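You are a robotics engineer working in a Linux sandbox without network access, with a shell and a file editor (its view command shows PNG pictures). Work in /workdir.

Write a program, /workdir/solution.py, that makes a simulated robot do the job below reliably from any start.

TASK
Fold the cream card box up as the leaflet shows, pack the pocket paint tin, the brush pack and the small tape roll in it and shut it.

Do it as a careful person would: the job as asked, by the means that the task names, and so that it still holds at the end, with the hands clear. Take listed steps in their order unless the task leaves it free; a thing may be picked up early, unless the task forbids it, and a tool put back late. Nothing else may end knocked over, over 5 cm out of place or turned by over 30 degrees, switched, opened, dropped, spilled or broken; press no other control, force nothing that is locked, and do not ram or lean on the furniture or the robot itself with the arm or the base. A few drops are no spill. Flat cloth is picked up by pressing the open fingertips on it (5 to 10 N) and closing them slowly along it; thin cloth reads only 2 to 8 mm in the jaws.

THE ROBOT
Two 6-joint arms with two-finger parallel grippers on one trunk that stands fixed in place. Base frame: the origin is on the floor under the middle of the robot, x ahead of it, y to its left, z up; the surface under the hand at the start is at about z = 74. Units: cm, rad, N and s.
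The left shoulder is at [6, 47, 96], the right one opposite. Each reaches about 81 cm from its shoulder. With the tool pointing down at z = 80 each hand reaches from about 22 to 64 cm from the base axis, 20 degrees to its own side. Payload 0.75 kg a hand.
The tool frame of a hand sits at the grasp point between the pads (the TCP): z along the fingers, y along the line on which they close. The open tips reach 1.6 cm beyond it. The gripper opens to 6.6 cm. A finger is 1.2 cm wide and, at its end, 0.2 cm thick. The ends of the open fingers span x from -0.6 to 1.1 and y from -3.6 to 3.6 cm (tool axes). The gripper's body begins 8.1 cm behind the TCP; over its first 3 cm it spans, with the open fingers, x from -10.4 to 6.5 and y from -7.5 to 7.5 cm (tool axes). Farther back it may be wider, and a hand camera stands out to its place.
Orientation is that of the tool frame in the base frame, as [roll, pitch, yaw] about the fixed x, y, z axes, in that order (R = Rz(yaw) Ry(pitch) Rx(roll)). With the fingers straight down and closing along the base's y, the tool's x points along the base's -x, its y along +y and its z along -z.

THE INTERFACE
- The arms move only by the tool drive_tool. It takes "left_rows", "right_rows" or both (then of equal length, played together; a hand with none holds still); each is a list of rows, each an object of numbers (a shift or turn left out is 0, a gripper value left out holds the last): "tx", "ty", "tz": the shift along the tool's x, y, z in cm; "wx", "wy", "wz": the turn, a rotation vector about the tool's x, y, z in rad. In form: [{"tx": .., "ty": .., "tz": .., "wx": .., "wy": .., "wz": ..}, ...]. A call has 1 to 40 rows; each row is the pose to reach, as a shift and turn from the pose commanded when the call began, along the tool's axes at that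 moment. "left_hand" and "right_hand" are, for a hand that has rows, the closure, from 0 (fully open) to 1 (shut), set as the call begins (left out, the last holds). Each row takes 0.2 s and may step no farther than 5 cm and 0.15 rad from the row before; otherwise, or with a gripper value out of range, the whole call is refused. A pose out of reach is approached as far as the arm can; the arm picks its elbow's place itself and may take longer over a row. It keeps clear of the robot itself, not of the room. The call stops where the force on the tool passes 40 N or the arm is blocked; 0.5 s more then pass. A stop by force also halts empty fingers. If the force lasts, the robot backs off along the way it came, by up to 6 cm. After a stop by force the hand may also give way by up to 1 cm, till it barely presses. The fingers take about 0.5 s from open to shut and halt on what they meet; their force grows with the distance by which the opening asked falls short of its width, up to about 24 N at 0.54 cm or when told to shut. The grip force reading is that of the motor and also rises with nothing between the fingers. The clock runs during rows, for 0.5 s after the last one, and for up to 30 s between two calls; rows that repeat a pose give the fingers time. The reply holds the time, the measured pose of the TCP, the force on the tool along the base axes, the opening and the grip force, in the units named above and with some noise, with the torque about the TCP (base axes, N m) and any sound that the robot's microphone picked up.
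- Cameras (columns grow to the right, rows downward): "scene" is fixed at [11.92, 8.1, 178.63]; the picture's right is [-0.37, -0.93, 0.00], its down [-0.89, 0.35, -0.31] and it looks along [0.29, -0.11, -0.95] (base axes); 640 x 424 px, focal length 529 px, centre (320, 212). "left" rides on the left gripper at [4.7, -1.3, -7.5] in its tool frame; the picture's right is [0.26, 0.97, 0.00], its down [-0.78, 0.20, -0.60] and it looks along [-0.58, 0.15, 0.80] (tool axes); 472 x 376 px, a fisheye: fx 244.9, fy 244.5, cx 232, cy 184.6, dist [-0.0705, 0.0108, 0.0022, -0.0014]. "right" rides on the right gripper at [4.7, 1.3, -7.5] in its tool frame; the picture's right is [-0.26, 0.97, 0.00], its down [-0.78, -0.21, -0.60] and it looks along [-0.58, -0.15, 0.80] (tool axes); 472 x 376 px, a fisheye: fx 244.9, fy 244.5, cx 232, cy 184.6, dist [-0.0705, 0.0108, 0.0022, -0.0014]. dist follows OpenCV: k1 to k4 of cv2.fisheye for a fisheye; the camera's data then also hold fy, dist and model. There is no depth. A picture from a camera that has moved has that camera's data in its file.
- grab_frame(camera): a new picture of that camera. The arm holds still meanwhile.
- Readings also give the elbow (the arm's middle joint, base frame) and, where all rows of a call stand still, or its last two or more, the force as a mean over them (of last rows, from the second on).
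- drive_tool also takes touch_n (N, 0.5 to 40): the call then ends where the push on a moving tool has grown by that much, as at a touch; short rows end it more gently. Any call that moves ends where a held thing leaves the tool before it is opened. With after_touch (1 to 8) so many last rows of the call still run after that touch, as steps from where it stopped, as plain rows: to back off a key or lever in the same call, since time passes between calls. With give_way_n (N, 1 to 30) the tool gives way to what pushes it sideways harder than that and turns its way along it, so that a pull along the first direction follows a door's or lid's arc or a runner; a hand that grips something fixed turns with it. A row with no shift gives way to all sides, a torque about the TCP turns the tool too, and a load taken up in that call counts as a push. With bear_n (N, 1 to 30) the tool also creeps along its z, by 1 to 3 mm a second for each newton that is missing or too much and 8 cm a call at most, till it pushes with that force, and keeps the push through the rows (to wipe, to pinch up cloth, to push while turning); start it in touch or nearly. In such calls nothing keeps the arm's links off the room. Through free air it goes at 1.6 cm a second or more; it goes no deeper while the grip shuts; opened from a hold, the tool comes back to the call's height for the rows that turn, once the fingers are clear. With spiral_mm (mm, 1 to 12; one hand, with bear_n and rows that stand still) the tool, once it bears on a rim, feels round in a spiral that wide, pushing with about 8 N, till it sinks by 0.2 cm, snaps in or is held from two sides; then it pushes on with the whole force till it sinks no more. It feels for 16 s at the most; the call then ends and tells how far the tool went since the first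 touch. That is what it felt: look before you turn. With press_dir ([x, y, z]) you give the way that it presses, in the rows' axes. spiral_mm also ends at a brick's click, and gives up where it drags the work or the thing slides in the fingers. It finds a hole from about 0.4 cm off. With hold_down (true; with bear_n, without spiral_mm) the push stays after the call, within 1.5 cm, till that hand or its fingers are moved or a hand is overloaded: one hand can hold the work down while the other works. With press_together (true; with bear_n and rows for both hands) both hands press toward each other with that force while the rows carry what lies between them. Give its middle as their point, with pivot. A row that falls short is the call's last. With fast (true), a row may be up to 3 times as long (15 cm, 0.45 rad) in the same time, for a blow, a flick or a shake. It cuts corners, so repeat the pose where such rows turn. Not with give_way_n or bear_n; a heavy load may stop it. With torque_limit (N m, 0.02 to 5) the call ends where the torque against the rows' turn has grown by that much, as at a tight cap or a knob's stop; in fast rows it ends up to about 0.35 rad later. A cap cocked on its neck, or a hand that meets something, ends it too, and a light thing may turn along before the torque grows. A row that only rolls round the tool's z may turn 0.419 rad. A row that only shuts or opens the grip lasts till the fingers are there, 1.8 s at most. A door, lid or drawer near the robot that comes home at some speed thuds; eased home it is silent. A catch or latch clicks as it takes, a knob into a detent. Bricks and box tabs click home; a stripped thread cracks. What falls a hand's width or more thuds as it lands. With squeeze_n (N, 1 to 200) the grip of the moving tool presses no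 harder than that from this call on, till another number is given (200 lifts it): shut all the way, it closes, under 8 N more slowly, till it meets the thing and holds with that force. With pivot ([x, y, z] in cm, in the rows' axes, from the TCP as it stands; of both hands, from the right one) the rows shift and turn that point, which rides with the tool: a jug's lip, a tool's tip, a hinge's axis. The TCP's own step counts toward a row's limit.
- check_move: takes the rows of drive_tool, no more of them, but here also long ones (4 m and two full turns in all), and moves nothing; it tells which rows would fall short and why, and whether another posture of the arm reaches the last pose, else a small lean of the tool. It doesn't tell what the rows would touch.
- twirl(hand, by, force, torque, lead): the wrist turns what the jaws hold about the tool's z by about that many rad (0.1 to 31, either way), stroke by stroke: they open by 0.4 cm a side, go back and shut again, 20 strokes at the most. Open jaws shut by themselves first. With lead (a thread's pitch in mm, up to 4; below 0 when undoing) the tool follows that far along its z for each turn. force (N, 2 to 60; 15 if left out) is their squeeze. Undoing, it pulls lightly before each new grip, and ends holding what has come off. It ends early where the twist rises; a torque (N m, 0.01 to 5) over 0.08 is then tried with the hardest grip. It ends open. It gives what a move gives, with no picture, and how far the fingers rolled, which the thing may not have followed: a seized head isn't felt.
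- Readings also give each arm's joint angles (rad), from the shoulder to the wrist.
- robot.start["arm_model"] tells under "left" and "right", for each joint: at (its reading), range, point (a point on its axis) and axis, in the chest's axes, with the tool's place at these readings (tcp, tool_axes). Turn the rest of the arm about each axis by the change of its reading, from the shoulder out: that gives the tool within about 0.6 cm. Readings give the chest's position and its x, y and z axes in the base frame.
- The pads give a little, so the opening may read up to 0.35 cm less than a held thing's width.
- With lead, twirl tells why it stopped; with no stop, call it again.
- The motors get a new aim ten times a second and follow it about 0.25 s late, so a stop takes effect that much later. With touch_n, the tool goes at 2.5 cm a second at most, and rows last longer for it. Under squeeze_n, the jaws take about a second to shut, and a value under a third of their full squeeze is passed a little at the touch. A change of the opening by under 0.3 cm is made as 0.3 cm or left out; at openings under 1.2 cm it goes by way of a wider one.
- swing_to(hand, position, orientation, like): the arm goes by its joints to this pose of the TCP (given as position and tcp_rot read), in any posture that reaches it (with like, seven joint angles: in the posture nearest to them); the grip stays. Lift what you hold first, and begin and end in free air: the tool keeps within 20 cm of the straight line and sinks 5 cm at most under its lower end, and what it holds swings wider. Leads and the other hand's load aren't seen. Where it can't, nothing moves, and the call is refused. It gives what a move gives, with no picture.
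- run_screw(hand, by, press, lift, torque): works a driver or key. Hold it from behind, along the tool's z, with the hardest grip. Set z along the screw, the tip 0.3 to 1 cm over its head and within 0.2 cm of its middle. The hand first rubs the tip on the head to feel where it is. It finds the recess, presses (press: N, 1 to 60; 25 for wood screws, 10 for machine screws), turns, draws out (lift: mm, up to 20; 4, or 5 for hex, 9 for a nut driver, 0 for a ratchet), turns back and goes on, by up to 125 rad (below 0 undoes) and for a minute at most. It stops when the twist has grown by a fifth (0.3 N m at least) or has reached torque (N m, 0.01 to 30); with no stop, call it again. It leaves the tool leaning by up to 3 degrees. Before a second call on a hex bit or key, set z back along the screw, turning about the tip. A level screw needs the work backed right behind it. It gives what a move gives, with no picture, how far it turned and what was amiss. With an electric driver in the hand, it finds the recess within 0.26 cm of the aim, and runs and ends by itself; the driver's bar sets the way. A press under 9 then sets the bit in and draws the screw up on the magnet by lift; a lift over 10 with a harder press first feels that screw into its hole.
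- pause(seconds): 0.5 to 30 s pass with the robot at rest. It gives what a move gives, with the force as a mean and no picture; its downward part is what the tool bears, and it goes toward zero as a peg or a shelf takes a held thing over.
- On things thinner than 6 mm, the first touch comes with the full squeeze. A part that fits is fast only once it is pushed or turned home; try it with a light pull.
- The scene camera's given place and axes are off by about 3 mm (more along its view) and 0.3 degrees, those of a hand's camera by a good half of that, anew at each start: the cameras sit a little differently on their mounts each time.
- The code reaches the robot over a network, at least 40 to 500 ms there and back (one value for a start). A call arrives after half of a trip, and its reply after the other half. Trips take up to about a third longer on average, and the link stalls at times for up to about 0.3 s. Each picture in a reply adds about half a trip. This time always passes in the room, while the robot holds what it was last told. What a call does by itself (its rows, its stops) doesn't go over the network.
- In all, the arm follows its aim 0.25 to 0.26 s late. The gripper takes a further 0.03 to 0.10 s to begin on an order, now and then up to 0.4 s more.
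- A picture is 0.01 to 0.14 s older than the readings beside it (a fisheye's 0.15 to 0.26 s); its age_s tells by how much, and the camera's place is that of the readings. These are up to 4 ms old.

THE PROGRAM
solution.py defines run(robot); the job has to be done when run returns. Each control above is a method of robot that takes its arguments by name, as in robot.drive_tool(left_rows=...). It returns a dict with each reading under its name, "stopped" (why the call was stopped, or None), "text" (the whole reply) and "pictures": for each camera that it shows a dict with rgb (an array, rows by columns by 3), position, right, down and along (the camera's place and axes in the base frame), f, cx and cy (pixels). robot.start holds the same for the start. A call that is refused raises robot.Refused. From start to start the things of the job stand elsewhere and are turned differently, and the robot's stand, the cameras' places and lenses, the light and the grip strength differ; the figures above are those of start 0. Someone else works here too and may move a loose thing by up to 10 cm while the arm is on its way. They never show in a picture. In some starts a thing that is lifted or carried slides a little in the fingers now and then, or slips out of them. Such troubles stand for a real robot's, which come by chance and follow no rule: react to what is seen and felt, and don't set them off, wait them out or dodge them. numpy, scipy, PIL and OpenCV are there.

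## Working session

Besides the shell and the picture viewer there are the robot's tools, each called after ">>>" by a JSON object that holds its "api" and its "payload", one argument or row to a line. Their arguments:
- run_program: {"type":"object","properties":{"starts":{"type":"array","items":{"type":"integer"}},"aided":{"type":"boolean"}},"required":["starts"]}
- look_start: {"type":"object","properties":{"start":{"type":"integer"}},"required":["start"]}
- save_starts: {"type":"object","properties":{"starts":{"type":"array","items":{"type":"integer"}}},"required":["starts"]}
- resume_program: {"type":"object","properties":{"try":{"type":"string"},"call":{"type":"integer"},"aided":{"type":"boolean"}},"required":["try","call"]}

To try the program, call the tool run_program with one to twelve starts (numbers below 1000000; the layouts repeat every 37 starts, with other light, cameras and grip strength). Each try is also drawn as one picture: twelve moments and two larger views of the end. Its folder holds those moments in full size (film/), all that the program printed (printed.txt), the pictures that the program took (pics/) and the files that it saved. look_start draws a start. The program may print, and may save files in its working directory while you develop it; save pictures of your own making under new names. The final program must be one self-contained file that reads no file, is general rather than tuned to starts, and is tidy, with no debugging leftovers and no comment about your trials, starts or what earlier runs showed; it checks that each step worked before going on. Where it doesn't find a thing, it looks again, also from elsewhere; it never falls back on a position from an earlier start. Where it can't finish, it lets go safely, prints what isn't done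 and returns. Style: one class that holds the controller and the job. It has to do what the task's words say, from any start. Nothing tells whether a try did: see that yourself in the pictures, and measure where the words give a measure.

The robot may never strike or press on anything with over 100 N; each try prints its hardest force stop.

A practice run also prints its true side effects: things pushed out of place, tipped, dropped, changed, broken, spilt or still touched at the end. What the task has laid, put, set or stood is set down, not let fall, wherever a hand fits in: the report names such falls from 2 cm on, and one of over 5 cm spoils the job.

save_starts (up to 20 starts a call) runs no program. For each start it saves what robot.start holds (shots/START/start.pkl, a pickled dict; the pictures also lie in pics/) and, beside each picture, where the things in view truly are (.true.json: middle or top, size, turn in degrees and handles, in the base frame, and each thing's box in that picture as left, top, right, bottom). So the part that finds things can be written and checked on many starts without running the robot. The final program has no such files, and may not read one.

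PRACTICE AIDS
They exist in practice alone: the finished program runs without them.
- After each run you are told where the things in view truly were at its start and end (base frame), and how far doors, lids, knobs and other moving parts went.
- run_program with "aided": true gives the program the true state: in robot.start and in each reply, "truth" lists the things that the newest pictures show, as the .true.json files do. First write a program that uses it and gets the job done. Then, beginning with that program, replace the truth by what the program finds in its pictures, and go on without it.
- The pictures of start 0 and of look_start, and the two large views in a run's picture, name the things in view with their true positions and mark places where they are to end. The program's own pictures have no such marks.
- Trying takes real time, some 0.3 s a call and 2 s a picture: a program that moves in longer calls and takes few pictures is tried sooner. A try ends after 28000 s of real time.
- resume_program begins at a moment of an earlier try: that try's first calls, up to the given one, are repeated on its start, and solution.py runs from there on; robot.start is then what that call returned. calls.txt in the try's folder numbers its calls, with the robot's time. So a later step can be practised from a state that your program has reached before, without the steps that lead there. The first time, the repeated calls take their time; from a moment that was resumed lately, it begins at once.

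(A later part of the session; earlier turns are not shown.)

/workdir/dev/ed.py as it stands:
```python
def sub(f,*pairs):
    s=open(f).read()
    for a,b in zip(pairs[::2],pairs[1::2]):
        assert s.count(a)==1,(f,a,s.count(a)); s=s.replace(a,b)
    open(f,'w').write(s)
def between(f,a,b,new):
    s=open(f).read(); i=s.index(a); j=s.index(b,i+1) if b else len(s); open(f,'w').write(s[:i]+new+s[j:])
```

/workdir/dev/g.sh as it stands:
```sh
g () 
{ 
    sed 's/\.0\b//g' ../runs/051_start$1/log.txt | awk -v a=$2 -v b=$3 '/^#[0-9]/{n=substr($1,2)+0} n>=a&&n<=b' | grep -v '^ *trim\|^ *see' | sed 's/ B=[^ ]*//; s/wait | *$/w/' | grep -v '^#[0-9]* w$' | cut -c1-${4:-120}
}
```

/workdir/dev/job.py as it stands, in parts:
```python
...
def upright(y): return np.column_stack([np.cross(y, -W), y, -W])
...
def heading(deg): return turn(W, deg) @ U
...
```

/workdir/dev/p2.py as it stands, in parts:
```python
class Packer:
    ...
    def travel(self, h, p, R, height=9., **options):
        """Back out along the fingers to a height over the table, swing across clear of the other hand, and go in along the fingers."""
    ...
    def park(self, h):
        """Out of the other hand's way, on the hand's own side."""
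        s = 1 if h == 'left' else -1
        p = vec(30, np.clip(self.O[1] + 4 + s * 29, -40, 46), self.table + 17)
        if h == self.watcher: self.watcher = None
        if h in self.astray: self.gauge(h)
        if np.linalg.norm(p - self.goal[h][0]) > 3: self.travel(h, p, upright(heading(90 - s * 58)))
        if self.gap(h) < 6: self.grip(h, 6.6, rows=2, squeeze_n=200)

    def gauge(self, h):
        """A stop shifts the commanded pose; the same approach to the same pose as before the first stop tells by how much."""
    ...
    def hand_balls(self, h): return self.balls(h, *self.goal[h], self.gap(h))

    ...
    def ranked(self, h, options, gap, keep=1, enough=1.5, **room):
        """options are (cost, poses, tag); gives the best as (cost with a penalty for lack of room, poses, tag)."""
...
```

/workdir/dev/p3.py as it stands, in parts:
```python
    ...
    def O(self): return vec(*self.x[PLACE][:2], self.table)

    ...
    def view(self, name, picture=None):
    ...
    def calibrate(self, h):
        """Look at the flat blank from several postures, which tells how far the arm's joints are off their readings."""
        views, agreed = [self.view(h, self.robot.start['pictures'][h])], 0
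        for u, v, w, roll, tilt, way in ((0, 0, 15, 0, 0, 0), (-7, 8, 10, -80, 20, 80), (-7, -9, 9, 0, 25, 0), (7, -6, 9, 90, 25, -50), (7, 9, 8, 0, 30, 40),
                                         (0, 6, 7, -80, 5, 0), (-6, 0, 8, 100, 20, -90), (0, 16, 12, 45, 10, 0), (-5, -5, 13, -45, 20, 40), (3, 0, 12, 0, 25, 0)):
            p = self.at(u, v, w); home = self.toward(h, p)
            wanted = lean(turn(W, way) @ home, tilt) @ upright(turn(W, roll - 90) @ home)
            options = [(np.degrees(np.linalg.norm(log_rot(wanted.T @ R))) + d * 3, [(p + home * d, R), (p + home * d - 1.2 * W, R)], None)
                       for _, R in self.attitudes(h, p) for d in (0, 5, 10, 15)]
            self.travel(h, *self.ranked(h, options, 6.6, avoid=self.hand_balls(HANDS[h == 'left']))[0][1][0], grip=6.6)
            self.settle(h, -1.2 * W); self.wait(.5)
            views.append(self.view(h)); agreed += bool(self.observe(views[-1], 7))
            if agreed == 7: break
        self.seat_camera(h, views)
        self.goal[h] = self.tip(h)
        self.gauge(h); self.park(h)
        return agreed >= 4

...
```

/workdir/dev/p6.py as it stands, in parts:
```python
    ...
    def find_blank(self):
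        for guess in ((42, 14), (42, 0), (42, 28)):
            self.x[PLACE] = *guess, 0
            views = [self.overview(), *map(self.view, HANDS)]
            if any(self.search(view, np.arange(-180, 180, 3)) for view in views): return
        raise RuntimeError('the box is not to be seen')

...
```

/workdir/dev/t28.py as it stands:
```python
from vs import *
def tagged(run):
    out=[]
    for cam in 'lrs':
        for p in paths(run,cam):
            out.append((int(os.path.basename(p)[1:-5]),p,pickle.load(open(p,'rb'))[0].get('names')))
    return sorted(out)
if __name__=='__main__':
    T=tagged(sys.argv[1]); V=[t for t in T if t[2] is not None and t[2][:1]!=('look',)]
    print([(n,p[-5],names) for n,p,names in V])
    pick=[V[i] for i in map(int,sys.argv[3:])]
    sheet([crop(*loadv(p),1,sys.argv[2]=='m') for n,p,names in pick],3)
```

```bash
cd /workdir/dev; cat > e6.py <<'EOF'
from ed import sub, between
sub('p2.py','''        p = vec(30, np.clip(self.O[1] + 4 + s * 29, -40, 46), self.table + 17)
        if h == self.watcher: self.watcher = None
        if h in self.astray: self.gauge(h)
        if np.linalg.norm(p - self.goal[h][0]) > 3: self.travel(h, p, upright(heading(90 - s * 58)))
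''','''        places = [(d, [(vec(30, np.clip(self.O[1] + 4 + s * (29 + d), -40, 46), self.table + 17), upright(heading(90 - s * 58)))], None) for d in (0, 6, 12, 18, 24)]
        p, R = self.ranked(h, places, 6.6, enough=1., avoid=self.hand_balls(HANDS[h == 'left']))[0][1][0]
        if h == self.watcher: self.watcher = None
        if h in self.astray: self.gauge(h)
        if np.linalg.norm(p - self.goal[h][0]) > 3: self.travel(h, p, R)
''')
sub('p6.py','''        for guess in ((42, 14), (42, 0), (42, 28)):
            self.x[PLACE] = *guess, 0
            views''','''        middle = np.mean([self.robot.start[h + '_position'][1] for h in HANDS]) + 15
        for y in (middle, middle - 14, middle + 14):
            self.x[PLACE] = 42, y, 0
            self.park(HANDS[bool(y < middle)])
            views''')
sub('p3.py','''        views, agreed = [self.view(h, self.robot.start['pictures'][h])], 0
''','''        views, agreed = [self.view(h, self.robot.start['pictures'][h])], 0
        self.park(HANDS[h == 'left'])
''')
EOF
python3 e6.py; ./mk; source g.sh; g 1 790 910 150 | head -120
```

```text
#790  r -7.6,-22,17 e-0.2,0.3,0 F1,1,5 g6.6 | 
#791  l -2.7,24.7,24.9 e-0,-0.1,-0 F-6,11,-3 g6.6 | 
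#793  pic left | 
    vis survey [-0.4 -0.3 -0.4] flap=64-5 
    STATE in=92 N=92 rim=87 nf=90 fr=89 nb=95 F=92 fb=94 ff=90 flap=64 nw=85 fw=97
    == moving the box into reach
    best right 0
#794  l -5.1,33.1,17.1 e-0.1,-0.2,0.1 F6,-8,0 g6.6 | 
#795  r -0,-7.6,10.2 e-0,0.2,0.1 F-6,-5,1 g4 | 
#797  pic right | 
    vis look [-0.3 -0.2 -0.1] flap=64-5 
#798  r -0.3,-7.7,3.1 e-0.3,0.1,0 F1,1,4 g4 | 
#799  r -0.1,-7.7,3.1 e-0.1,0.1,-0 F-5,-3,2 g0.9 | in=94 rim=86 fr=90
#800  r 1.4,2.8,3.1 e-0.1,-0.2,-0 F-6,-8,4 g0.9 |
#801  r 1.4,2.8,3.1 e-0.2,-0.1,0 F-3,-2,0 g4 | rim=85 fr=89
#802  r 1.4,3,9.1 e-0.1,0.1,0 F0,-1,-6 g4 | 
#803 SURVEY l -8.1,32.8,17.1 e-0.1,-0.2,0.1 F6,-6,-1 g6.6 | 
#804  r -2.8,-0.4,24.5 e0.1,0.1,-0.2 F-8,-11,-5 g6.6 | 
#806  pic right | 
    vis survey [0.2 0.1 0.1] flap=64-5 
    STATE in=94 N=92 rim=85 nf=90 fr=89 nb=95 F=92 fb=94 ff=90 flap=64 nw=85 fw=97
    ##### shut_lid
    at 806
    == shutting the lid
    best right 0
#807  r -0.1,-11.7,10.7 e-0.1,-0,0.2 F8,3,-3 g4 | 
#809  pic right | 
    vis look [-0.   0.1  0.1] flap=64-5 
#810  r -0,-11.7,10.5 e-0.2,-0,0 F-8,-3,2 g0 | 
#811  r -0.1,-7,6.7 e-0.1,-0.1,-0.1 F-5,-4,3 g0 | 
#812  r 0.1,-6.9,5.3 e0.1,-0,0 F-3,-2,3 g0 | 
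#813  r 0.1,-6.9,4.8 e0.1,-0,0.1 F-1,-2,24 g0 | in=91 rim=90 fr=91
#814 wait | in=88 rim=92 fr=90
    best left 0
#815  l 0.1,30.9,5.9 e0.1,-0.1,0.1 F-7,3,3 g3 | rim=93
#816  l 0.2,29.3,2.2 e0.2,-0,0 F-4,3,4 g3 | in=87
#817  l 0,29.3,2.2 e0,-0.1,0 F5,-3,-1 g0.2 | rim=94 flap=65
#818  l 0.1,17.8,19.6 e0.1,-0.2,0.1 F-10,11,-4 g0.2 | lid=12 flap=46
#819 wait | lid=11
#820  l 0.2,26,12.1 e0.2,-0,0.1 F9,-7,-2 g0.2 | lid=2 flap=58
#821  l 0,25.8,12.1 e0,-0.2,0.1 F7,-6,-2 g4 | lid=-1
#822  l 0.1,26.3,17.9 e0.1,-0.2,-0.1 F0,-0,-6 g4 | 
    best left 0
#823  l 0.1,33,3 e0.1,-0,0 F-5,3,4 g0 | 
#824  l -0.1,31.2,0.9 e-0.1,0.2,0.1 F-5,2,5 g0 | 
#825  l -0.1,27.6,0.7 e-0.1,0,0.1 F-5,2,4 g0 | 
#826  l 0,26.1,4 e0,0.1,-0 F-1,1,-5 g0 | 
#827  l 0.1,22.8,9.2 e0.1,0.1,-0 F0,2,-6 g0 | bk=36 lid=4
#828  l 0,18.6,13 e0,0.2,0.1 F0,-0,-6 g0 | bk=49 lid=8
#829  l 0,13.8,15.6 e0,0.2,-0.1 F-8,5,0 g0 | bk=64 lid=10
#830  l 0.2,9.7,17.1 e0.2,0.2,-0.2 F-7,8,-1 g0 | bk=79
#831  l 0.1,7.4,12.9 e0.1,0.2,-0 F-6,8,2 g0 | bk=89 lid=9
#832  l 0,7.9,12.3 e0,0.1,-0.2 F1,-1,3 g1.5 | bk=91 lid=8
#833  l 0,8.7,11.7 e0,-0,0.1 F7,-7,-4 g4 | 
#834  l 0.1,9.8,10.7 e0.1,0.1,-0 F1,-1,4 g6.6 | lid=7
#835  l 0.3,8.9,9.1 e0.3,0.2,0 F-6,8,4 g6.6 | lid=17
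#836  l 0.4,7.7,8.1 e0.4,0.2,0.2 F-5,8,5 g6.6 | lid=31
#837  l 0.9,6.2,7.4 e0.9,0.4,0.9 F-7,21,15 g6.5 | in=86 nb=100 fb=101 lid=41
#838  l 1,6.1,7.4 e1,0.4,0.9 F-9,19,15 g6.6 | nb=106 fb=106 lid=40 nw=84
#839  r -0.2,-7,5.9 e-0.2,-0.1,0.1 F-2,-0,-5 g0 | rim=93 fr=89
#840  r -0,-11.6,7 e-0,0.3,0.2 F6,4,-5 g0 | 
    best right 0
#841  r -0.2,-2.5,18.1 e-0.2,0.2,-0.2 F-10,-13,-3 g6.6 | N=91 nw=83
#843  pic right | 
    BACK OFF the box is not where it was
#844  l 0.3,6,7.1 e0.3,0.2,0.3 F7,-5,-4 g6.6 | nb=102 fb=102
#845  l 0,7.8,13.2 e0,-0,0.1 F7,-8,-5 g6.6 | bk=86 nb=95 fb=96 lid=28
#846 SURVEY l -8,33.1,17 e0.1,0.1,0 F7,-4,-1 g6.6 | 
#847  r -5.5,1.9,23.7 e-0,0.3,0.1 F7,11,3 g6.6 | bk=44 lid=19
#849  pic right | 
    vis survey [ 0.5  0.  -0.5] bk=44-26 lid=19+21 WRONG
    STATE in=86 N=91 rim=93 nf=90 bk=44 fr=89 nb=95 F=92 fb=96 ff=90 lid=19 flap=58 nw=83 fw=97
    == moving the box into reach
    best right 0
#850  r -0.3,-7.5,10 e-0.3,0.3,-0.1 F1,1,4 g4 | 
#852  pic right | 
    vis look [ 0.3  0.  -0.1] 
#853  r -0.3,-7.7,3 e-0.3,0.1,-0.1 F2,2,2 g4 | 
#854  r -0.2,-7.8,3.1 e-0.2,-0,-0 F-0,0,6 g0.9 | in=88 fr=90
#855  r -0.5,-5.6,3.1 e-0,-0.3,-0 F-5,-10,6 g0.9 |
#856  r -0.5,-5.6,3.1 e0,-0.3,-0 F-3,-3,-1 g4 | rim=91 fr=89
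#857  r -0.8,-5.2,9.1 e-0.3,0.1,0 F-1,-1,-5 g4 | 
#858 SURVEY r -2.9,-0.3,24.6 e-0,0.2,-0.1 F-8,-11,-4 g6.6 | 
#860  pic right | 
    vis survey [ 0.  -0.1  0.6] 
    STATE in=88 N=91 rim=91 nf=90 bk=44 fr=89 nb=95 F=92 fb=96 ff=90 lid=19 flap=58 nw=83 fw=97
    == shutting the lid
    best right 0
#861  r -0.1,-11.7,10.7 e-0.1,0,0.2 F8,3,-3 g4 | 
#863  pic right | 
    vis look [-0.1  0.   0.8] 
#864  r -0.1,-11.9,10.5 e-0.1,-0.1,-0 F2,-0,3 g0 | 
#865  r -0.2,-7.1,6.7 e-0.2,-0.2,-0 F-6,-5,4 g0 | 
#866  r -0.1,-7,5.2 e-0.1,-0.1,-0 F-6,-4,4 g0 | 
#867  r -0,-6.9,4.8 e-0,-0,0 F-1,-3,22 g0 | rim=92 fr=90
#868 wait | in=87 rim=93
    best left 0
#869  l 0.1,22.7,6.8 e0,0.1,0 F-5,4,3 g6.6 | rim=94
#870  l 0.1,19.7,6.9 e0.1,0.1,0.1 F-5,5,2 g6.6 | 
#871  l 0.2,12.8,9.1 e0.2,0.1,0 F-6,6,3 g6.6 | bk=68 lid=22
#872  l 0.3,9.9,8.6 e0.2,0.2,-0 F-6,6,4 g6.6 | bk=81 lid=26
#873  l 0.8,6.4,7.1 e0.8,0.6,0.6 F-9,22,14 g6.5 | in=86 bk=91 fr=91 nb=103 fb=103 lid=41 nw=82
#874  l 0.9,6.3,7.1 e0.8,0.6,0.6 F-11,22,15 g6.5 | nb=105 fb=106 lid=40
#875  r -0,-7,5.9 e-0,-0.1,0.2 F1,-0,-5 g0 | rim=93 fr=89 nb=104 fb=104 fw=96
#876  r -0.3,-11.7,6.9 e-0.2,0.2,0.1 F7,5,-5 g0 |
    best right 0
#877  r -0.1,-2.5,18.1 e-0.1,0.1,-0.3 F-9,-13,-3 g6.6 | 
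#879  pic right | 
    BACK OFF the box is not where it was
#880  l 0.2,5.9,6.9 e0.1,0.1,0.1 F7,-4,-4 g6.6 | nb=100 fb=100 lid=37
#881  l 0,7.8,13.1 e-0,-0,-0 F6,-7,-5 g6.6 | bk=85 nb=95 fb=96 lid=28
#882 SURVEY r -7.9,-24.8,17 e-0.1,0.3,0 F7,5,1 g6.6 | bk=53 fb=95 flap=60
#883  l -5.4,12.7,24 e-0,-0.1,0.2 F2,-1,-4 g6.6 | bk=45 lid=20
#885  pic left | 
#886  l -7.9,32.7,17.1 e0,-0.3,0.1 F6,-6,-2 g6.6 | 
#888  pic scene | 
#889  l -2.9,12.7,25 e-0.1,-0.1,0.1 F-8,11,-4 g6.6 | 
#891  pic left | 
#892  l -7.9,32.8,17.2 e0.1,-0.2,0.2 F6,-6,1 g6.6 | 
#894  pic scene | 
```

```bash
cd /workdir/dev; source g.sh; for s in 3 18; do n=$(grep -A1 "##### shut_lid" ../runs/051_start$s/log.txt | tail -1 | awk '{print $2}'); echo start $s $n; g $s $((n-1)) $((n+62)) 130 | grep -v "pic\|best" | awk 'NR<=3 || NR>24'; done; cat t31.py
```

```text
start 3 1039
    vis survey [ 0.4  0.2 -0.6] fw=99+5 
    STATE N=92 nb=97 nf=90 fr=90 rim=84 F=92 in=95 nw=98 fb=90 fw=99 flap=67 ff=90
    ##### shut_lid
#1060  l -0.1,23,9.1 e-0.1,0.3,-0.1 F-1,1,-6 g0 | lid=4
#1061  l -0.1,18.7,12.7 e-0.1,0.3,-0.2 F0,1,-6 g0 | lid=9
#1062  l 0,14,15.3 e0,0.4,-0.4 F-7,6,-1 g0 | lid=10
#1063  l -0,9.9,17 e-0,0.3,-0.3 F-8,7,-1 g0 | 
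#1064  l 0.1,7.6,12.6 e0.1,0.3,-0.4 F-6,7,2 g0 | bk=88 lid=9
#1065  l 0.1,8.1,12.4 e0.1,0.2,-0 F7,-7,-3 g1.5 | bk=90 lid=7
#1066  l -0.1,9,11.1 e-0.1,0.3,-0.5 F1,-1,4 g4 | 
#1067  l 0,10,10.7 e-0,0.2,-0.1 F8,-6,-3 g6.6 | 
#1068  l 0.2,9.1,8.7 e0.2,0.4,-0.3 F-5,9,4 g6.6 | bk=91 fb=92 lid=16
#1069  l 0.3,7.7,7.8 e0.2,0.2,-0.1 F-5,7,5 g6.6 | fb=95 lid=32
#1070  l 0.3,6.1,6.3 e0.1,0.3,-0.2 F-3,8,5 g6.6 | lid=54
#1071  l 0.3,6.1,6.3 e0.1,0.3,-0.3 F-5,6,5 g6.6 | 
#1072  r 0.1,-6.9,5.6 e0.1,0,-0.1 F-1,-0,-5 g0 | fr=89 rim=92 lid=55
#1073  r 0.1,-11.7,6.9 e0.1,0.2,0.1 F7,4,-6 g0 | 
#1074  r -0,-2.8,18 e-0,0.2,-0.2 F-10,-13,-3 g6.6 |
    BACK OFF the box is not where it was
#1077  l 0,6.1,6.8 e-0.1,0.3,-0.1 F7,-7,-5 g6.6 | lid=47
#1078  l 0.2,8,13 e0.1,0.2,-0.1 F6,-8,-4 g6.6 | bk=82 fb=94 lid=40
#1079 SURVEY l -8.2,33,17.2 e0.1,0,0.2 F6,-4,-2 g6.6 | 
#1080  r -5.5,1.7,23.6 e-0,0.2,-0 F8,11,2 g6.6 | bk=46 lid=29
    vis survey [ 0.6  0.2 -0.2] bk=46-20 lid=29+19 WRONG
    STATE N=92 nb=97 nf=90 bk=46 fr=89 rim=92 F=92 in=87 nw=98 fb=94 lid=29 fw=99 flap=66 ff=90
    == shutting the lid
#1083  r 0,-11.8,10.2 e0,-0.1,-0.3 F3,0,3 g4 | 
    vis look [0.7 0.4 0.2] 
#1086  r -0.2,-12.1,10.6 e-0,-0.1,0.1 F8,3,-6 g0 | 
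#1087  r 0,-7.1,6.8 e0,-0.2,0.1 F-6,-5,4 g0 | 
#1088  r 0,-7,5.4 e0,-0.1,0.1 F-4,-4,4 g0 | 
#1089  r 0.1,-7,4.9 e0.1,-0.1,0.1 F-2,-3,22 g0 | fr=91 rim=94
#1091  l 0,19.7,7.9 e-0,0.2,-0.3 F-5,5,3 g6.6 | fr=90 nw=97
#1092  l -0.2,16.8,7.8 e-0.2,0.3,-0.3 F-5,5,3 g6.6 | 
#1093  l 0,11.9,8.6 e-0,0.3,-0.4 F-6,7,3 g6.6 | bk=66 lid=32
#1094  l 0.1,8.8,8.1 e0.1,0.1,-0.2 F-2,3,3 g6.6 | bk=80 lid=39
#1095  l -0.1,6.1,5.9 e-0.2,0.3,-0.6 F-6,9,4 g6.6 | bk=91 lid=57
#1096  l -0.1,6,5.9 e-0.1,0.2,-0.6 F-7,7,3 g6.6 | 
#1097  r -0.1,-7,5.7 e-0.1,-0.1,-0.1 F-1,-1,-6 g0 | fr=89 rim=92
#1098  r -0.1,-12,7 e-0,-0.1,0.2 F7,4,-6 g0 | lid=56
#1099  r 0,-2.8,17.9 e0,0.1,-0.3 F-9,-11,-2 g6.6 |
#1100 wait | N=91
    vis look [0.7 0.6 1.2] lid=56-1 flap=66-0 
start 18 835
    vis survey [-0.3  0.3 -0.3] flap=68-8 
    STATE N=92 nb=93 nf=90 fr=90 nw=97 F=92 rim=84 fb=91 in=95 ff=90 flap=68 fw=100
    ##### shut_lid
#856  l -0.4,22.7,9.1 e-0.4,-0,-0 F1,1,-6 g0 | bk=36 lid=4
#857  l -0.2,18.5,12.7 e-0.2,0.1,-0.2 F1,1,-6 g0 | bk=50 lid=8
#858  l -0.2,13.8,15.4 e-0.2,0.3,-0.2 F-6,6,-1 g0 | bk=64 lid=10
#859  l -0.1,9.8,17.1 e-0.1,0.2,-0.2 F-6,5,1 g0 | bk=79
#860  l -0.1,7.5,12.9 e-0.1,0.2,-0 F-6,7,2 g0 | bk=89 lid=9
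#861  l -0,8,12.4 e-0.1,0.1,-0 F2,0,4 g1.5 | bk=90 lid=8
#862  l -0.1,8.9,11.7 e-0.1,0.1,0.1 F8,-8,-3 g4 | 
#863  l -0.1,9.9,10.7 e-0.2,0.1,-0.1 F2,-0,4 g6.6 | 
#864  l 0.1,9,9.2 e0,0.3,0.2 F-5,9,4 g6.6 | bk=91 lid=17 fb=92
#865  l 0.1,7.6,8.1 e0.1,0.1,0.3 F-5,7,5 g6.6 | lid=32
#866  l 0.1,6,6.6 e0,0.2,0.1 F-7,14,8 g6.6 | lid=52 fb=93
#867  l 0.1,5.9,6.6 e0,0.1,0.1 F-9,12,8 g6.6 | nb=94 lid=53 fb=94 in=86
#868  r 0.3,-7,6.1 e0.3,-0.1,0.4 F1,1,-4 g0 | nb=95 fr=89 lid=54 rim=93 fb=95
#869  r 0.3,-12,7.3 e0.3,-0.1,0.5 F7,4,-6 g0 | 
#870  r -0.2,-2.7,18.3 e-0.2,0,-0 F-9,-14,-3 g6.6 |
    BACK OFF the box is not where it was
#873  l 0,5.9,6.9 e-0.1,0.1,0 F9,-8,-5 g6.6 | lid=48
#874  l -0.1,8,13.1 e-0.2,0.2,0 F7,-8,-4 g6.6 | nb=93 bk=82 lid=39
#875 SURVEY r -7.9,-24.9,17.2 e0.1,0.2,0.2 F7,5,0 g6.6 | bk=72 lid=36 flap=61
#876  l -5.4,13.1,23.9 e0.1,0.3,0.1 F-0,1,-5 g6.6 | bk=47 lid=29
    vis survey [0.3 0.1 0.2] bk=47-30 lid=29+35 F=92+7 WRONG
    STATE N=92 nb=93 bk=47 nf=90 fr=89 nw=97 F=92 lid=29 rim=93 fb=95 in=86 ff=90 flap=61 fw=100
    == shutting the lid
#879  l -9.9,32.7,16.8 e-0,0,-0.2 F6,-7,-1 g6.6 | 
#880  r 0.1,-11.9,10.5 e0.1,-0.2,-0 F0,-1,3 g4 | 
    vis look [ 0.  -0.   0.8] F=92+7 
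#883  r 0.2,-11.7,10.5 e0,-0.1,0 F2,1,3 g0 | 
#884  r 0.1,-7.1,6.7 e0.1,-0.2,-0 F-6,-5,3 g0 | 
#885  r 0.2,-6.9,5.4 e0.2,-0,0.2 F-4,-4,3 g0 | 
#886  r 0.3,-6.9,5 e0.3,-0,0.3 F-3,-3,25 g0 | fr=91 rim=94
#887 wait | fr=90
#888  l -0.2,19.1,8.2 e-0.2,-0.1,-0 F-4,5,3 g6.6 | 
#889  l -0.2,16.1,8.3 e-0.2,-0,-0 F-6,5,3 g6.6 | 
#890  l -0.1,11.8,9 e-0.1,0.2,-0 F-7,6,3 g6.6 | bk=67 lid=32
#891  l -0,8.9,8.3 e-0.1,0.1,-0 F-5,7,4 g6.6 | bk=80 lid=38
#892  l -0.1,5.9,6.2 e-0.2,0.1,-0.3 F-7,8,4 g6.6 | bk=91 lid=56
#893  l -0.1,5.9,6.2 e-0.2,0.1,-0.3 F-5,5,4 g6.6 | 
#894  r 0.1,-7,6.1 e0.1,-0.1,0.3 F-2,1,-6 g0 | fr=89 rim=93
#895  r 0.1,-11.9,7 e0.2,0,0.3 F6,4,-5 g0 | 
#896  r -0.1,-2.7,18.2 e-0.1,0,-0.1 F-10,-13,-3 g6.6 |
from t28 import *
ims=[]
for a in sys.argv[2:]:
    run,n=a.split('/'); c,v=loadv(f'/workdir/runs/{run}/v{int(n[:-1]):03d}{n[-1]}.pkl')
    k=int(sys.argv[1]); ims+= [crop(c,v,k,False),crop(c,v,k,True)]
sheet(ims,2)
```

```bash
cd /workdir/dev; python3 t31.py 2 051_start1/843r
```

```text
(no output)
```

View /workdir/dev/a.png

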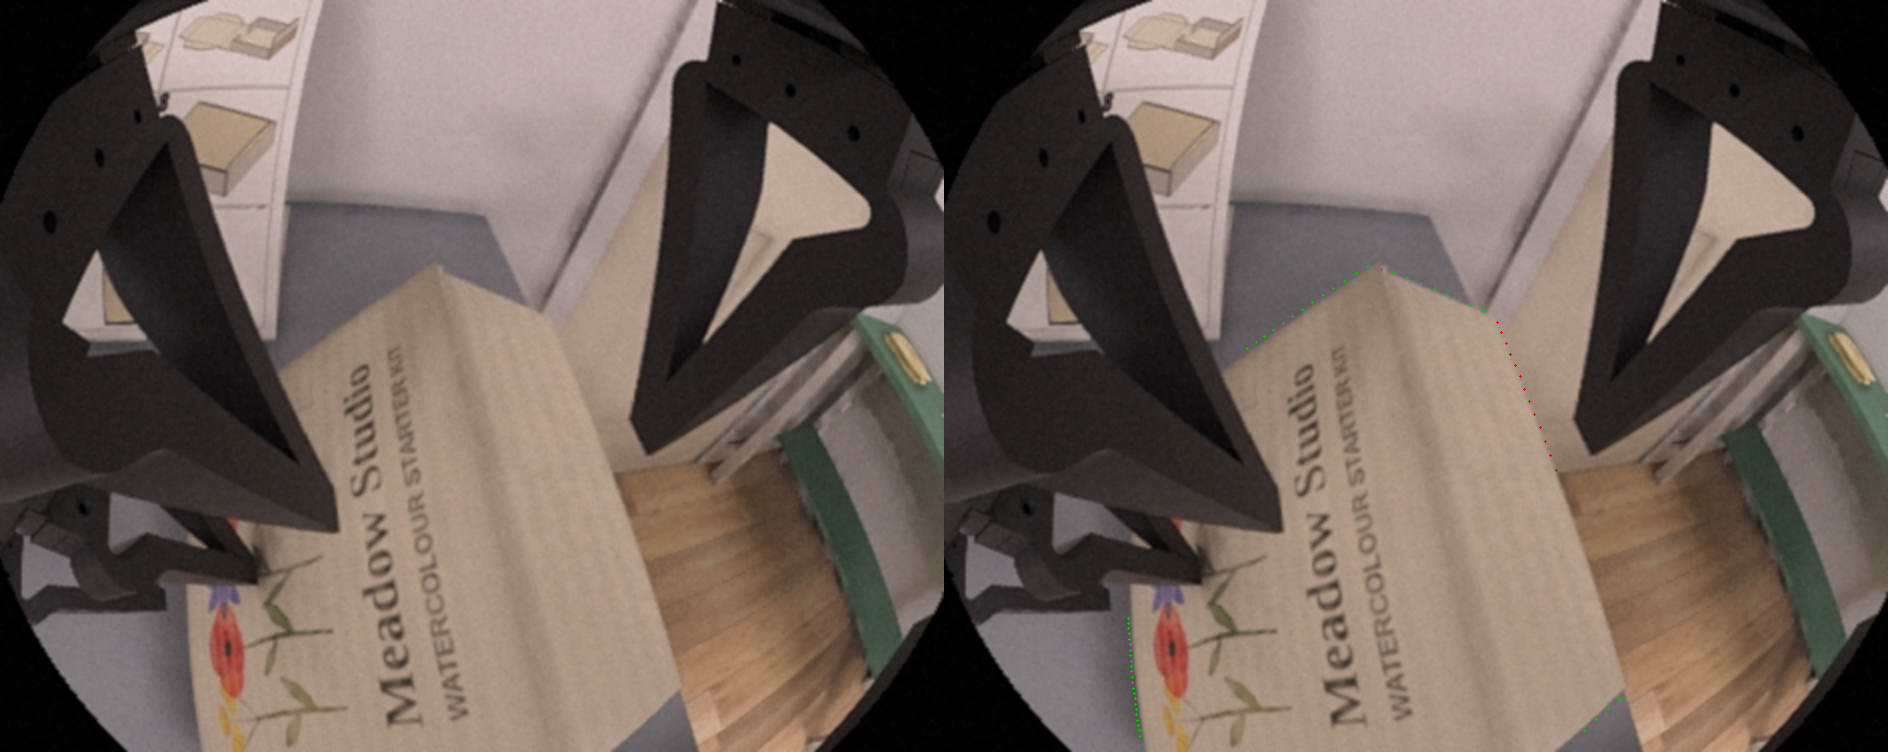

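```bash
cd /workdir/runs; for s in 1 3 18 16; do echo start $s; sed 's/\.0\b//g' 051_start$s/log.txt | awk '/==/{w=($0~/wing/); if(w) printf "\n%s:", $4} w&&/bent/{printf " b%s",$2} w&&/^#/{for(i=1;i<=NF;i++) if($i~/^[nf]w=/) printf " %s",substr($i,4)} w&&/vis survey/{printf " <%s>",$0} w&&/team|wing [0-9]/{printf " {%s}",$0}' | sed 's/  */ /g' | cut -c1-420; echo; done; ls -d 0[3-4]*start* | tail -30 | tr '\n' ' '
```

```text
start 1

near: { team right 9 24 (np.float64(5), 22.3) lean [0.18 0.53 0.83]} { near wing 22.3 20 [10]} 11 13 31 37 16 35 126 132 b130 133 b132 141 143 b143 144 b144 155 157 b158 162 164 b164 98 < vis survey [ 0. -0.3 0.4] nw=98+2 >
far: { team left 7 30 (np.float64(-3), 22.3) lean [-0.19 -0.36 0.91]} { far wing 22.3 24.5 [20]} 25 27 35 36 16 63 140 141 b136 142 b138 161 163 b161 164 97 85 < vis survey [ 0.3 0. -0.1] N=92+7 nw=85+15 fw=97-0 WRONG>

start 3

near: { team right 13 24 (np.float64(5), 22.3) lean [0.17 0.53 0.83]} { near wing 22.3 20 [10]} 10 12 23 28 12 35 130 133 b129 134 136 b132 144 146 b143 150 151 b148 156 157 b155 161 163 b161 164 98 < vis survey [0.3 0. 0.6] N=92+5 nw=98+4 >
far: { team left 5 31 (np.float64(-3), 20) lean [-0.19 -0.36 0.91]} { far wing 22.3 24.5 [10]} 14 16 28 30 39 17 14 60 137 138 b137 142 b141 144 b143 165 167 b167 169 100 99 < vis survey [ 0.7 -0. 0.3] N=92+7 fw=99-0 >

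start 18

near: { team right 0 24 (np.float64(5), 22.3) lean [0.17 0.53 0.83]} { near wing 22.3 20 [10]} 13 16 34 52 25 57 135 137 b132 138 139 b133 142 144 b140 146 147 b143 149 150 b146 152 153 b149 159 160 b156 161 162 b159 163 97 < vis survey [-0.2 -0.1 0.5] nw=97+1 >
far: { team left 3 32 (np.float64(-3), 22.3) lean [-0.19 -0.36 0.91]} { far wing 24.5 24.5 [10]} 19 20 30 31 13 19 64 66 35 25 66 138 140 b136 142 b138 156 158 b155 166 169 b166 170 101 100 < vis survey [-0.1 -0.3 0.9] N=92+7 fw=101-0 >

start 16

near: { team right 5 24 (np.float64(5), 22.3) lean [0.16 0.53 0.83]} { near wing 22.3 20 [10]} 11 14 22 25 13 14 b152 b178 < vis survey [ 0.3 -0.1 -0.3] nw=14+0 >
near: { team right 12 24 (np.float64(5), 22.3) lean [0.18 0.53 0.83]} { near wing 22.3 20 [10]} b137 b142 b147 b150 b157 b158 b166 < vis survey [ 0.2 -0.2 -0.8] nw=14+2 >
near: { team right 18 24 (np.float64(5), 22.3) lean [0.18 0.53 0.83]} { near wing 22.3 20 [10]} b131 b132 b135 b136 b143 b144 b150 b151 b156 b157 < vis survey [ 0.3 -0.2 -0.4] nw=14+2 >
near: { team right 21 24 (np.float64(5), 22.3) lean [0.19 0.53 0.83]} { near wing 22.3 20 [10]} b128 b129 b135 b135 b143 b144 b148 b149 b154 b155 < vis survey [ 0.3 -0.1 -1. ] nw=14-12 >

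032_start13 033_start13 034_start13 035_start13 036_start13 037_start13 038_start13 039_start13 040_start13 041_start13 042_start13 043_start13 044_start13 045_start13 045_start3 045_start5 046_start10 046_start13 046_start3 046_start5 047_start13 048_start13 049_start1 049_start10 049_start12 049_start16 049_start18 049_start3 049_start5 049_start7 
```

```bash
cd /workdir/dev; source g.sh; n=$(grep -n "nw=85" ../runs/051_start1/log.txt | head -1 | cut -d: -f1); sed -n "$((n-8)),$((n+8))p" ../runs/051_start1/log.txt | cut -c1-140
```

```text
#742  l 4.1,24.7,1.7 e0.2,0.1,-0.2 F4,-1,6 g3.3 | fw=161.0
#743 wait | fw=163.0
    bent 161
#744 wait | fw=164.0
#745  l 8.1,24.5,3.2 e-0.1,-0.0,-0.0 F-9,6,2 g3.3 | fw=97.0
#746  l -5.5,33.1,17.1 e-0.1,0.0,0.1 F6,-6,-1 g3.3 | 
#747  l -5.4,33.0,17.1 e0.0,-0.1,0.1 F3,-7,-1 g6.6 | 
#748  r -2.4,21.8,1.1 e-0.1,-0.6,-0.4 F-0,-2,-5 g0.0 | B=36.5,-17.4,0.0/1/0
#749 SURVEY r 0.3,11.7,23.5 e0.0,0.2,-0.1 F-8,-9,-3 g6.5 | nw=85.0 B=36.4,-17.4,0.0/2/0
#750 wait | 
#751  pic right | 
    see right 111 161 7 spread 7.9 
    see right 146 185 1 spread 2.3 
    vis survey [ 0.3  0.  -0.1] N=92+7 nw=85+15 fw=97-0 WRONG
    STATE in=92.0 N=92.0 rim=87.0 nf=90.0 fr=89.0 nb=95.0 F=92.0 fb=94.0 ff=90.0 nw=85.0 fw=97.0 B=36.4,-17.4,0.0/2/0
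    == folding the flap panel
    team left 0 35 (4, 19) lean [ 0.16 -0.37  0.91]
```

```bash
cd /workdir/runs; for s in 1 3 5 10 7 12 16 2 18; do sed 's/\.0\b//g' 051_start$s/log.txt | awk -v s=$s '/==/{st=$0} /^#[0-9]/{for(i=1;i<=NF;i++) if($i~/^[NF]=/){k=substr($i,1,1); v=substr($i,3)+0; if(v<86&&p[k]>=86&&!(st~/folding the (near|far) panel/)) print s, substr(st,8,30), "::", substr($0,1,110); p[k]=v}}' ; done | awk '!/ear pa/ || 1' | cut -c1-170 | head -70
```

```text
1 folding the near front ear pan :: #293  r -6.4,-2,1.1 e0.1,-0.3,-0.2 F-6,-14,2 g6.6 | N=82 nf=144
1 folding the far back ear panel :: #358  l 7.1,0.9,1.3 e-0,-0.1,-0 F-9,12,3 g6.6 | F=75 fb=164
3 folding the near front ear pan :: #360  r -6.4,-1.9,1.1 e0.1,-0.3,-0.2 F-9,-16,2 g6.6 | N=81 nf=143
3 folding the far front ear pane :: #438  l 6.3,-1.9,1.3 e-0.3,-0.3,0 F6,-10,-4 g6.6 | F=83 fb=-38 ff=146 B=33.9,11.6,0/6/0
5 folding the near front ear pan :: #350  r -6.5,-1.6,1.3 e0.1,0,-0 F-7,-18,2 g6.6 | N=79 nf=148 B=36.9,7.3,0/4/0
5 folding the far front ear pane :: #413  l 6.3,-2,1.3 e-0.2,-0.3,0 F8,-12,-4 g6.6 | F=80 fb=-31 ff=145 B=34.8,10.9,0/4/0
10 folding the near front ear pan :: #323  r -6.3,-1.8,1.2 e0.2,-0.2,-0.1 F-6,-15,2 g6.6 | nf=148 N=82
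10 folding the far front ear pane :: #426  l 6.3,-1.8,1.1 e-0.2,-0.1,-0.2 F11,-9,-5 g6.6 | ff=146 F=79
7 folding the near front ear pan :: #334  r -5.4,-2.3,1.2 e0,-0.1,-0.1 F-7,-18,2 g6.6 | N=83 nf=-12
7 folding the far front ear pane :: #398  l 6.5,-2,1.2 e-0,-0.3,-0.1 F9,-13,-5 g6.6 | F=81 fb=-30 ff=148 B=36,11.1,0/0/0
12 folding the near front ear pan :: #289  r -6.3,-1.8,1.3 e0.3,-0.1,-0 F-6,-12,3 g6.6 | N=83 nf=149
12 folding the far front ear pane :: #333  r 6.6,-1.9,1.3 e0,-0.3,0 F-14,-16,2 g6.6 | F=81 ff=143 B=36.7,-0.7,0/3/0
16 folding the near front ear pan :: #264  r -6.4,-1.9,1.2 e0.1,-0.2,-0.1 F-7,-17,3 g6.6 | N=82 nf=152 nb=-41
16 folding the far front ear pane :: #326  l 6.3,-1.9,1.4 e-0.2,-0.3,0.1 F9,-12,-3 g6.6 | F=83 ff=146 B=34.6,9.7,0/5/0
2 folding the near front ear pan :: #307  r -6.4,-1.9,1.2 e0.1,-0.3,-0.1 F-9,-15,2 g6.6 | N=83 nf=149
2 folding the far front ear pane :: #370  l 6.3,-1.9,1.4 e-0.3,-0.3,0.1 F7,-11,-3 g6.6 | F=84 fb=-33 ff=149 B=34.7,10.7,0/4/0
18 folding the near front ear pan :: #327  r -6.4,-1.9,1.2 e0.2,-0.3,-0.1 F-8,-16,2 g6.6 | N=84 nf=148
18 folding the far front ear pane :: #371 wait | F=85 ff=144
```

```bash
cd /workdir/runs; for s in 1 3 5 10 7 12 16 2 18; do echo "start $s"; sed 's/\.0\b//g' 051_start$s/log.txt | awk '/^#[0-9]/{n=substr($1,2)+0} /==/{st=$4" "$5" "$6; sub(/ panel/,"",st); sub(/ $/,"",st)} /vis survey/&&(st~/ear|front wall/){x=$0; sub(/.*\]/,"",x); printf "%d %s:%s\n", n, st, x}' | cut -c1-100; done
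```

```text
start 1
265 near: N=94-0 
300 near front ear: N=82+3 nf=84-0 
323 near back ear: N=76-0 nb=95-0 
345 far front ear: F=86-0 ff=84+1 
367 far back ear: F=76-0 fb=96-1 
422 front wall: fr=51+4 in=36-7 N=77+1 F=77-1 
440 front wall: fr=50+9 in=36-17 N=92+3 F=77-1 WRONG
450 front wall: fr=50-22 in=36+28 N=92+4 F=77-1 WRONG
471 front wall: fr=50+1 N=92+2 F=92-0 
539 front wall: fr=89-1 N=92+3 F=92-2 
698 near wing: nw=98+2 
start 3
332 near: N=92+2 
367 near front ear: N=81+6 nf=83-1 
390 near back ear: N=75+1 nb=98-0 
447 far front ear: F=82-1 ff=84+1 
470 far back ear: F=77-1 fb=94-0 
526 front wall: fr=52-2 N=75+19 F=78-1 WRONG
544 front wall: fr=52-2 N=92+5 F=78-1 
565 front wall: fr=52-2 N=92+5 F=92-1 
632 front wall: fr=53+2 N=92+4 F=88+0 
660 front wall: fr=53-1 N=92+6 F=92-1 
732 front wall: fr=89-0 N=92+4 F=92-1 
913 near wing: N=92+5 nw=98+4 
start 5
322 near: N=93+1 
357 near front ear: N=78+0 nf=86+1 
380 near back ear: N=76+0 nb=94-0 
422 far front ear: F=80-1 ff=84+1 
445 far back ear: F=75-1 fb=94-1 
501 front wall: fr=51-2 N=77+1 F=76-0 
519 front wall: fr=51+2 N=92+4 F=76-1 
540 front wall: fr=50+3 N=92+4 F=92-1 
601 front wall: fr=52+1 N=92+2 F=92+1 
629 front wall: fr=52+1 N=92+4 F=92-0 
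657 front wall: fr=52+0 N=92+3 F=92+0 
685 front wall: fr=52+0 N=92+4 F=92+0 
713 front wall: fr=52+1 N=92+4 F=92+0 
741 front wall: fr=52-1 N=92+3 F=92-0 
769 front wall: fr=52-1 N=92+4 F=92-0 
start 10
280 near: N=95+0 
330 near front ear: N=79-1 nf=86+1 
353 near back ear: N=77-1 nb=93-1 
378 far front ear: F=89+0 ff=-30+0 
435 far front ear: F=78+0 ff=85+0 
458 far back ear: F=76-1 fb=91-1 
556 front wall: fr=51-5 in=45+8 N=78-0 F=76-1 
574 front wall: fr=50-5 in=45+8 N=92+2 F=76-1 
595 front wall: fr=46+5 in=45-8 N=92+3 F=92-1 
644 front wall: fr=52+4 N=92+4 F=92-0 
672 front wall: fr=52+0 N=92+3 F=92-1 
700 front wall: fr=52-2 in=82+5 N=92+3 F=92-1 
728 front wall: fr=52-3 in=82+5 N=92+3 F=92-1 
756 front wall: fr=52-1 N=92+2 F=92-1 
784 front wall: fr=52-3 in=82+5 N=92+2 F=92-1 
812 front wall: fr=52-0 N=92+3 F=92-1 
start 7
306 near: N=95+1 
341 near front ear: N=82+3 nf=-12-2 
361 near front ear: N=82+3 nf=82+0 
384 near back ear: N=81+4 nb=98-0 
407 far front ear: F=80-0 ff=86+1 
430 far back ear: F=77-0 fb=95-1 
485 front wall: fr=51-13 in=45+19 N=81+1 F=77-0 WRONG
503 front wall: fr=50-2 N=92+3 F=77+1 
524 front wall: fr=50-2 N=92+3 F=92+1 
585 front wall: fr=52+4 N=92+4 F=92+1 
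627 front wall: fr=52+2 N=92+2 F=89+2 
655 front wall: fr=52-1 N=92+2 F=92+1 
726 front wall: fr=52+4 N=92+2 F=92+3 
754 front wall: fr=52-4 in=81+9 N=92+2 F=92+1 
782 front wall: fr=52+1 N=92+2 F=92+1 
810 front wall: fr=52-3 in=81+8 N=92+2 F=92+1 
start 12
260 near: N=94+2 
298 near front ear: N=82+4 nf=87+0 
320 near back ear: N=77+9 nb=93-0 
342 far front ear: N=77+7 F=80-0 ff=83+1 
369 far back ear: N=77+6 F=80+0 fb=-26+1 
397 far back ear: N=77+5 F=80-0 fb=-26+1 
425 far back ear: F=80-0 fb=-26+0 
453 far back ear: F=80+0 fb=-26+1 
start 16
236 near: N=95+1 
271 near front ear: N=82+4 nf=89+0 
294 near back ear: N=77+9 nb=94-0 
335 far front ear: F=82-1 ff=84+1 
358 far back ear: F=77-0 fb=94-1 
413 front wall: fr=50-3 in=43+6 N=78+17 F=77-0 WRONG
431 front wall: fr=50-3 in=43+7 N=92+4 F=77-1 
452 front wall: fr=50+4 N=92+5 F=92-1 
496 front wall: fr=89+0 N=92+5 F=92-1 
688 near wing: nw=14+0 
730 near wing: nw=14+2 
780 near wing: nw=14+2 
830 near wing: nw=14-12 
start 2
279 near: N=95+2 
314 near front ear: N=82+4 nf=88-0 
337 near back ear: N=77+10 nb=96-0 
379 far front ear: F=81-0 ff=86+1 
402 far back ear: F=77-1 fb=95-0 
458 front wall: fr=6-5 N=78+1 F=78-1 
484 front wall: fr=7-7 N=78+1 F=78-1 
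510 front wall: fr=7-7 N=78+1 F=79-1 
536 front wall: fr=7-6 N=78+18 F=79-1 WRONG
563 front wall: fr=5-5 N=78+17 F=79-0 WRONG
590 front wall: fr=5-5 N=78+17 F=79-1 WRONG
617 front wall: fr=5-5 N=78+18 F=79-1 WRONG
659 front wall: fr=5-3 N=78+18 F=79-1 WRONG
685 front wall: fr=7+8 N=78+19 F=79-1 WRONG
711 front wall: fr=7+9 N=78+19 F=79-1 WRONG
start 18
299 near: N=94+1 
334 near front ear: N=80+8 nf=86-2 
357 near back ear: N=77+0 nb=93-0 
379 far front ear: F=85+0 ff=83+1 
401 far back ear: F=76-0 fb=96-1 
456 front wall: fr=51+6 in=36-9 N=77+1 F=78+0 
474 front wall: fr=51+6 in=36-9 N=92+4 F=78-1 
495 front wall: fr=51+4 in=36-6 N=92+4 F=92-0 
542 front wall: fr=89+0 N=92+4 F=92-1 
705 near wing: nw=97+1 
```

```bash
cd /workdir/dev; cat t30.py; cat t28.py; source g.sh; g 1 438 452 140
```

```text
"""replay surveys: prior = truth at the last survey of this run (pose: truth+noise)"""
from t28 import *
import time
def freeze(c): c.doubt(slice(0,30),0)
def one(run,n,p):
    rng=np.random.default_rng(n); raw=pickle.load(open(p,'rb')); names=raw[0]['names']; look=names[:1]==('look',)
    c,v=loadv(p); true=c.x.copy(); freeze(c); names=[k for k in names if k!='look']
    if 'front' in names: names=[k for k in names if k!='inner']
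    if 'back' in names: names=[k for k in names if k!='lid']
    x0=raw[1]
    for i,h in enumerate(HINGES):
        if set(names)&set(lineage(h)): c.x[FOLDS.start+i]=x0[FOLDS.start+i]
    sp=(.35,.35,.02) if look else (.9,.9,.05)
    c.x[PLACE]+=rng.normal(size=3)*sp
    notes=[]; c.note=lambda *a:notes.append(f'{a[2]}/{a[3]}'); t=time.time()
    ok=c.take_in(v,names,sp); d=c.x-true
    err={SH[h]:f'{np.degrees(true[FOLDS.start+i]):.0f}{np.degrees(d[FOLDS.start+i]):+.0f}' for i,h in enumerate(HINGES) if abs(np.degrees(d[FOLDS.start+i]))>3.5 or h in names}
    line=f"{run[4:]} {n}{p[-5]} {'' if ok else 'NO '}{np.round(d[PLACE]*[1,1,57.3],2)} {' '.join(notes)} {' '.join(k+'='+e for k,e in err.items())} {time.time()-t:.1f}s"
    return ok,d,line,c,v,names
def run_one(run,kind='survey',verbose=True):
    out=[]
    for n,p,names in tagged(run):
        if names is None or (names[:1]==('look',))!=(kind=='look'): continue
        out.append(one(run,n,p))
        if verbose: print(out[-1][2])
    return out
if __name__=='__main__':
    for run in sys.argv[2:]: run_one(run,sys.argv[1])
from vs import *
def tagged(run):
    out=[]
    for cam in 'lrs':
        for p in paths(run,cam):
            out.append((int(os.path.basename(p)[1:-5]),p,pickle.load(open(p,'rb'))[0].get('names')))
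    return sorted(out)
if __name__=='__main__':
    T=tagged(sys.argv[1]); V=[t for t in T if t[2] is not None and t[2][:1]!=('look',)]
    print([(n,p[-5],names) for n,p,names in V])
    pick=[V[i] for i in map(int,sys.argv[3:])]
    sheet([crop(*loadv(p),1,sys.argv[2]=='m') for n,p,names in pick],3)
#438 SURVEY l -2.3,0.1,24.8 e0.3,-0.3,-0.1 F-5,8,-3 g6.6 | 
#440  pic left | 
    vis survey [-0.1  0.  -0.6] fr=50+9 in=36-17 N=92+3 F=77-1 WRONG
    STATE in=36 N=92 rim=1 nf=89 fr=50 nb=95 F=77 fb=94 ff=84
    == folding the front wall
    team left 5 12 (-4, -4) lean [0. 0. 1.]
#441  l -6.3,33.3,17.1 e0,-0.1,0.1 F6,-4,-0 g6.6 | 
#442  r -4,-4.1,7.6 e-0,-0.1,-0.2 F2,3,3 g4 | 
#444  pic right | 
    BACK OFF the box is not where it was
#445  r -4,-3.9,8.1 e-0,0.1,-0 F4,3,-4 g6.6 | 
#446  r -4,-4,15 e-0,0,-0.1 F-2,-1,-5 g6.6 | 
#447 SURVEY r -9.8,-24.5,17.3 e-0,-0,0.3 F6,6,-0 g6.6 | 
#448  l -2.4,0.2,24.8 e0.1,-0.3,-0.1 F-8,13,-4 g6.6 | 
#450  pic left | 
    vis survey [-0.4  0.1 -0.9] fr=50-22 in=36+28 N=92+4 F=77-1 WRONG
    STATE in=36 N=92 rim=1 nf=89 fr=50 nb=95 F=77 fb=94 ff=84
    == folding the front wall
    team left 5 11 (-4, -4) lean [0. 0. 1.]
#451  l -5.9,33,16.9 e0.3,-0.4,-0.1 F6,-4,-1 g6.6 | 
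#452  r -4.2,-4.3,7.4 e-0.2,-0.3,-0.4 F-6,-9,1 g4 | 
```

```bash
cd /workdir/dev; python3 t31.py 2 051_start1/450l 051_start16/413r 2>&1 | tail -2 || true; ls ../runs/051_start16/v413* ../runs/051_start7/v485*
```

```text
                                                                       ~~~~^^^^^^^^^^^
FileNotFoundError: [Errno 2] No such file or directory: '/workdir/runs/051_start16/v413r.pkl'
../runs/051_start16/v413l.pkl
../runs/051_start7/v485l.pkl
```

```bash
cd /workdir/dev; python3 t31.py 3 051_start1/450l 051_start16/413l; python3 -c "
import cv2; a=cv2.imread('a.png'); print(a.shape); cv2.imwrite('a.png',cv2.resize(a,None,fx=.62,fy=.62,interpolation=cv2.INTER_AREA))"
```

```text
(2256, 2832, 3)
```

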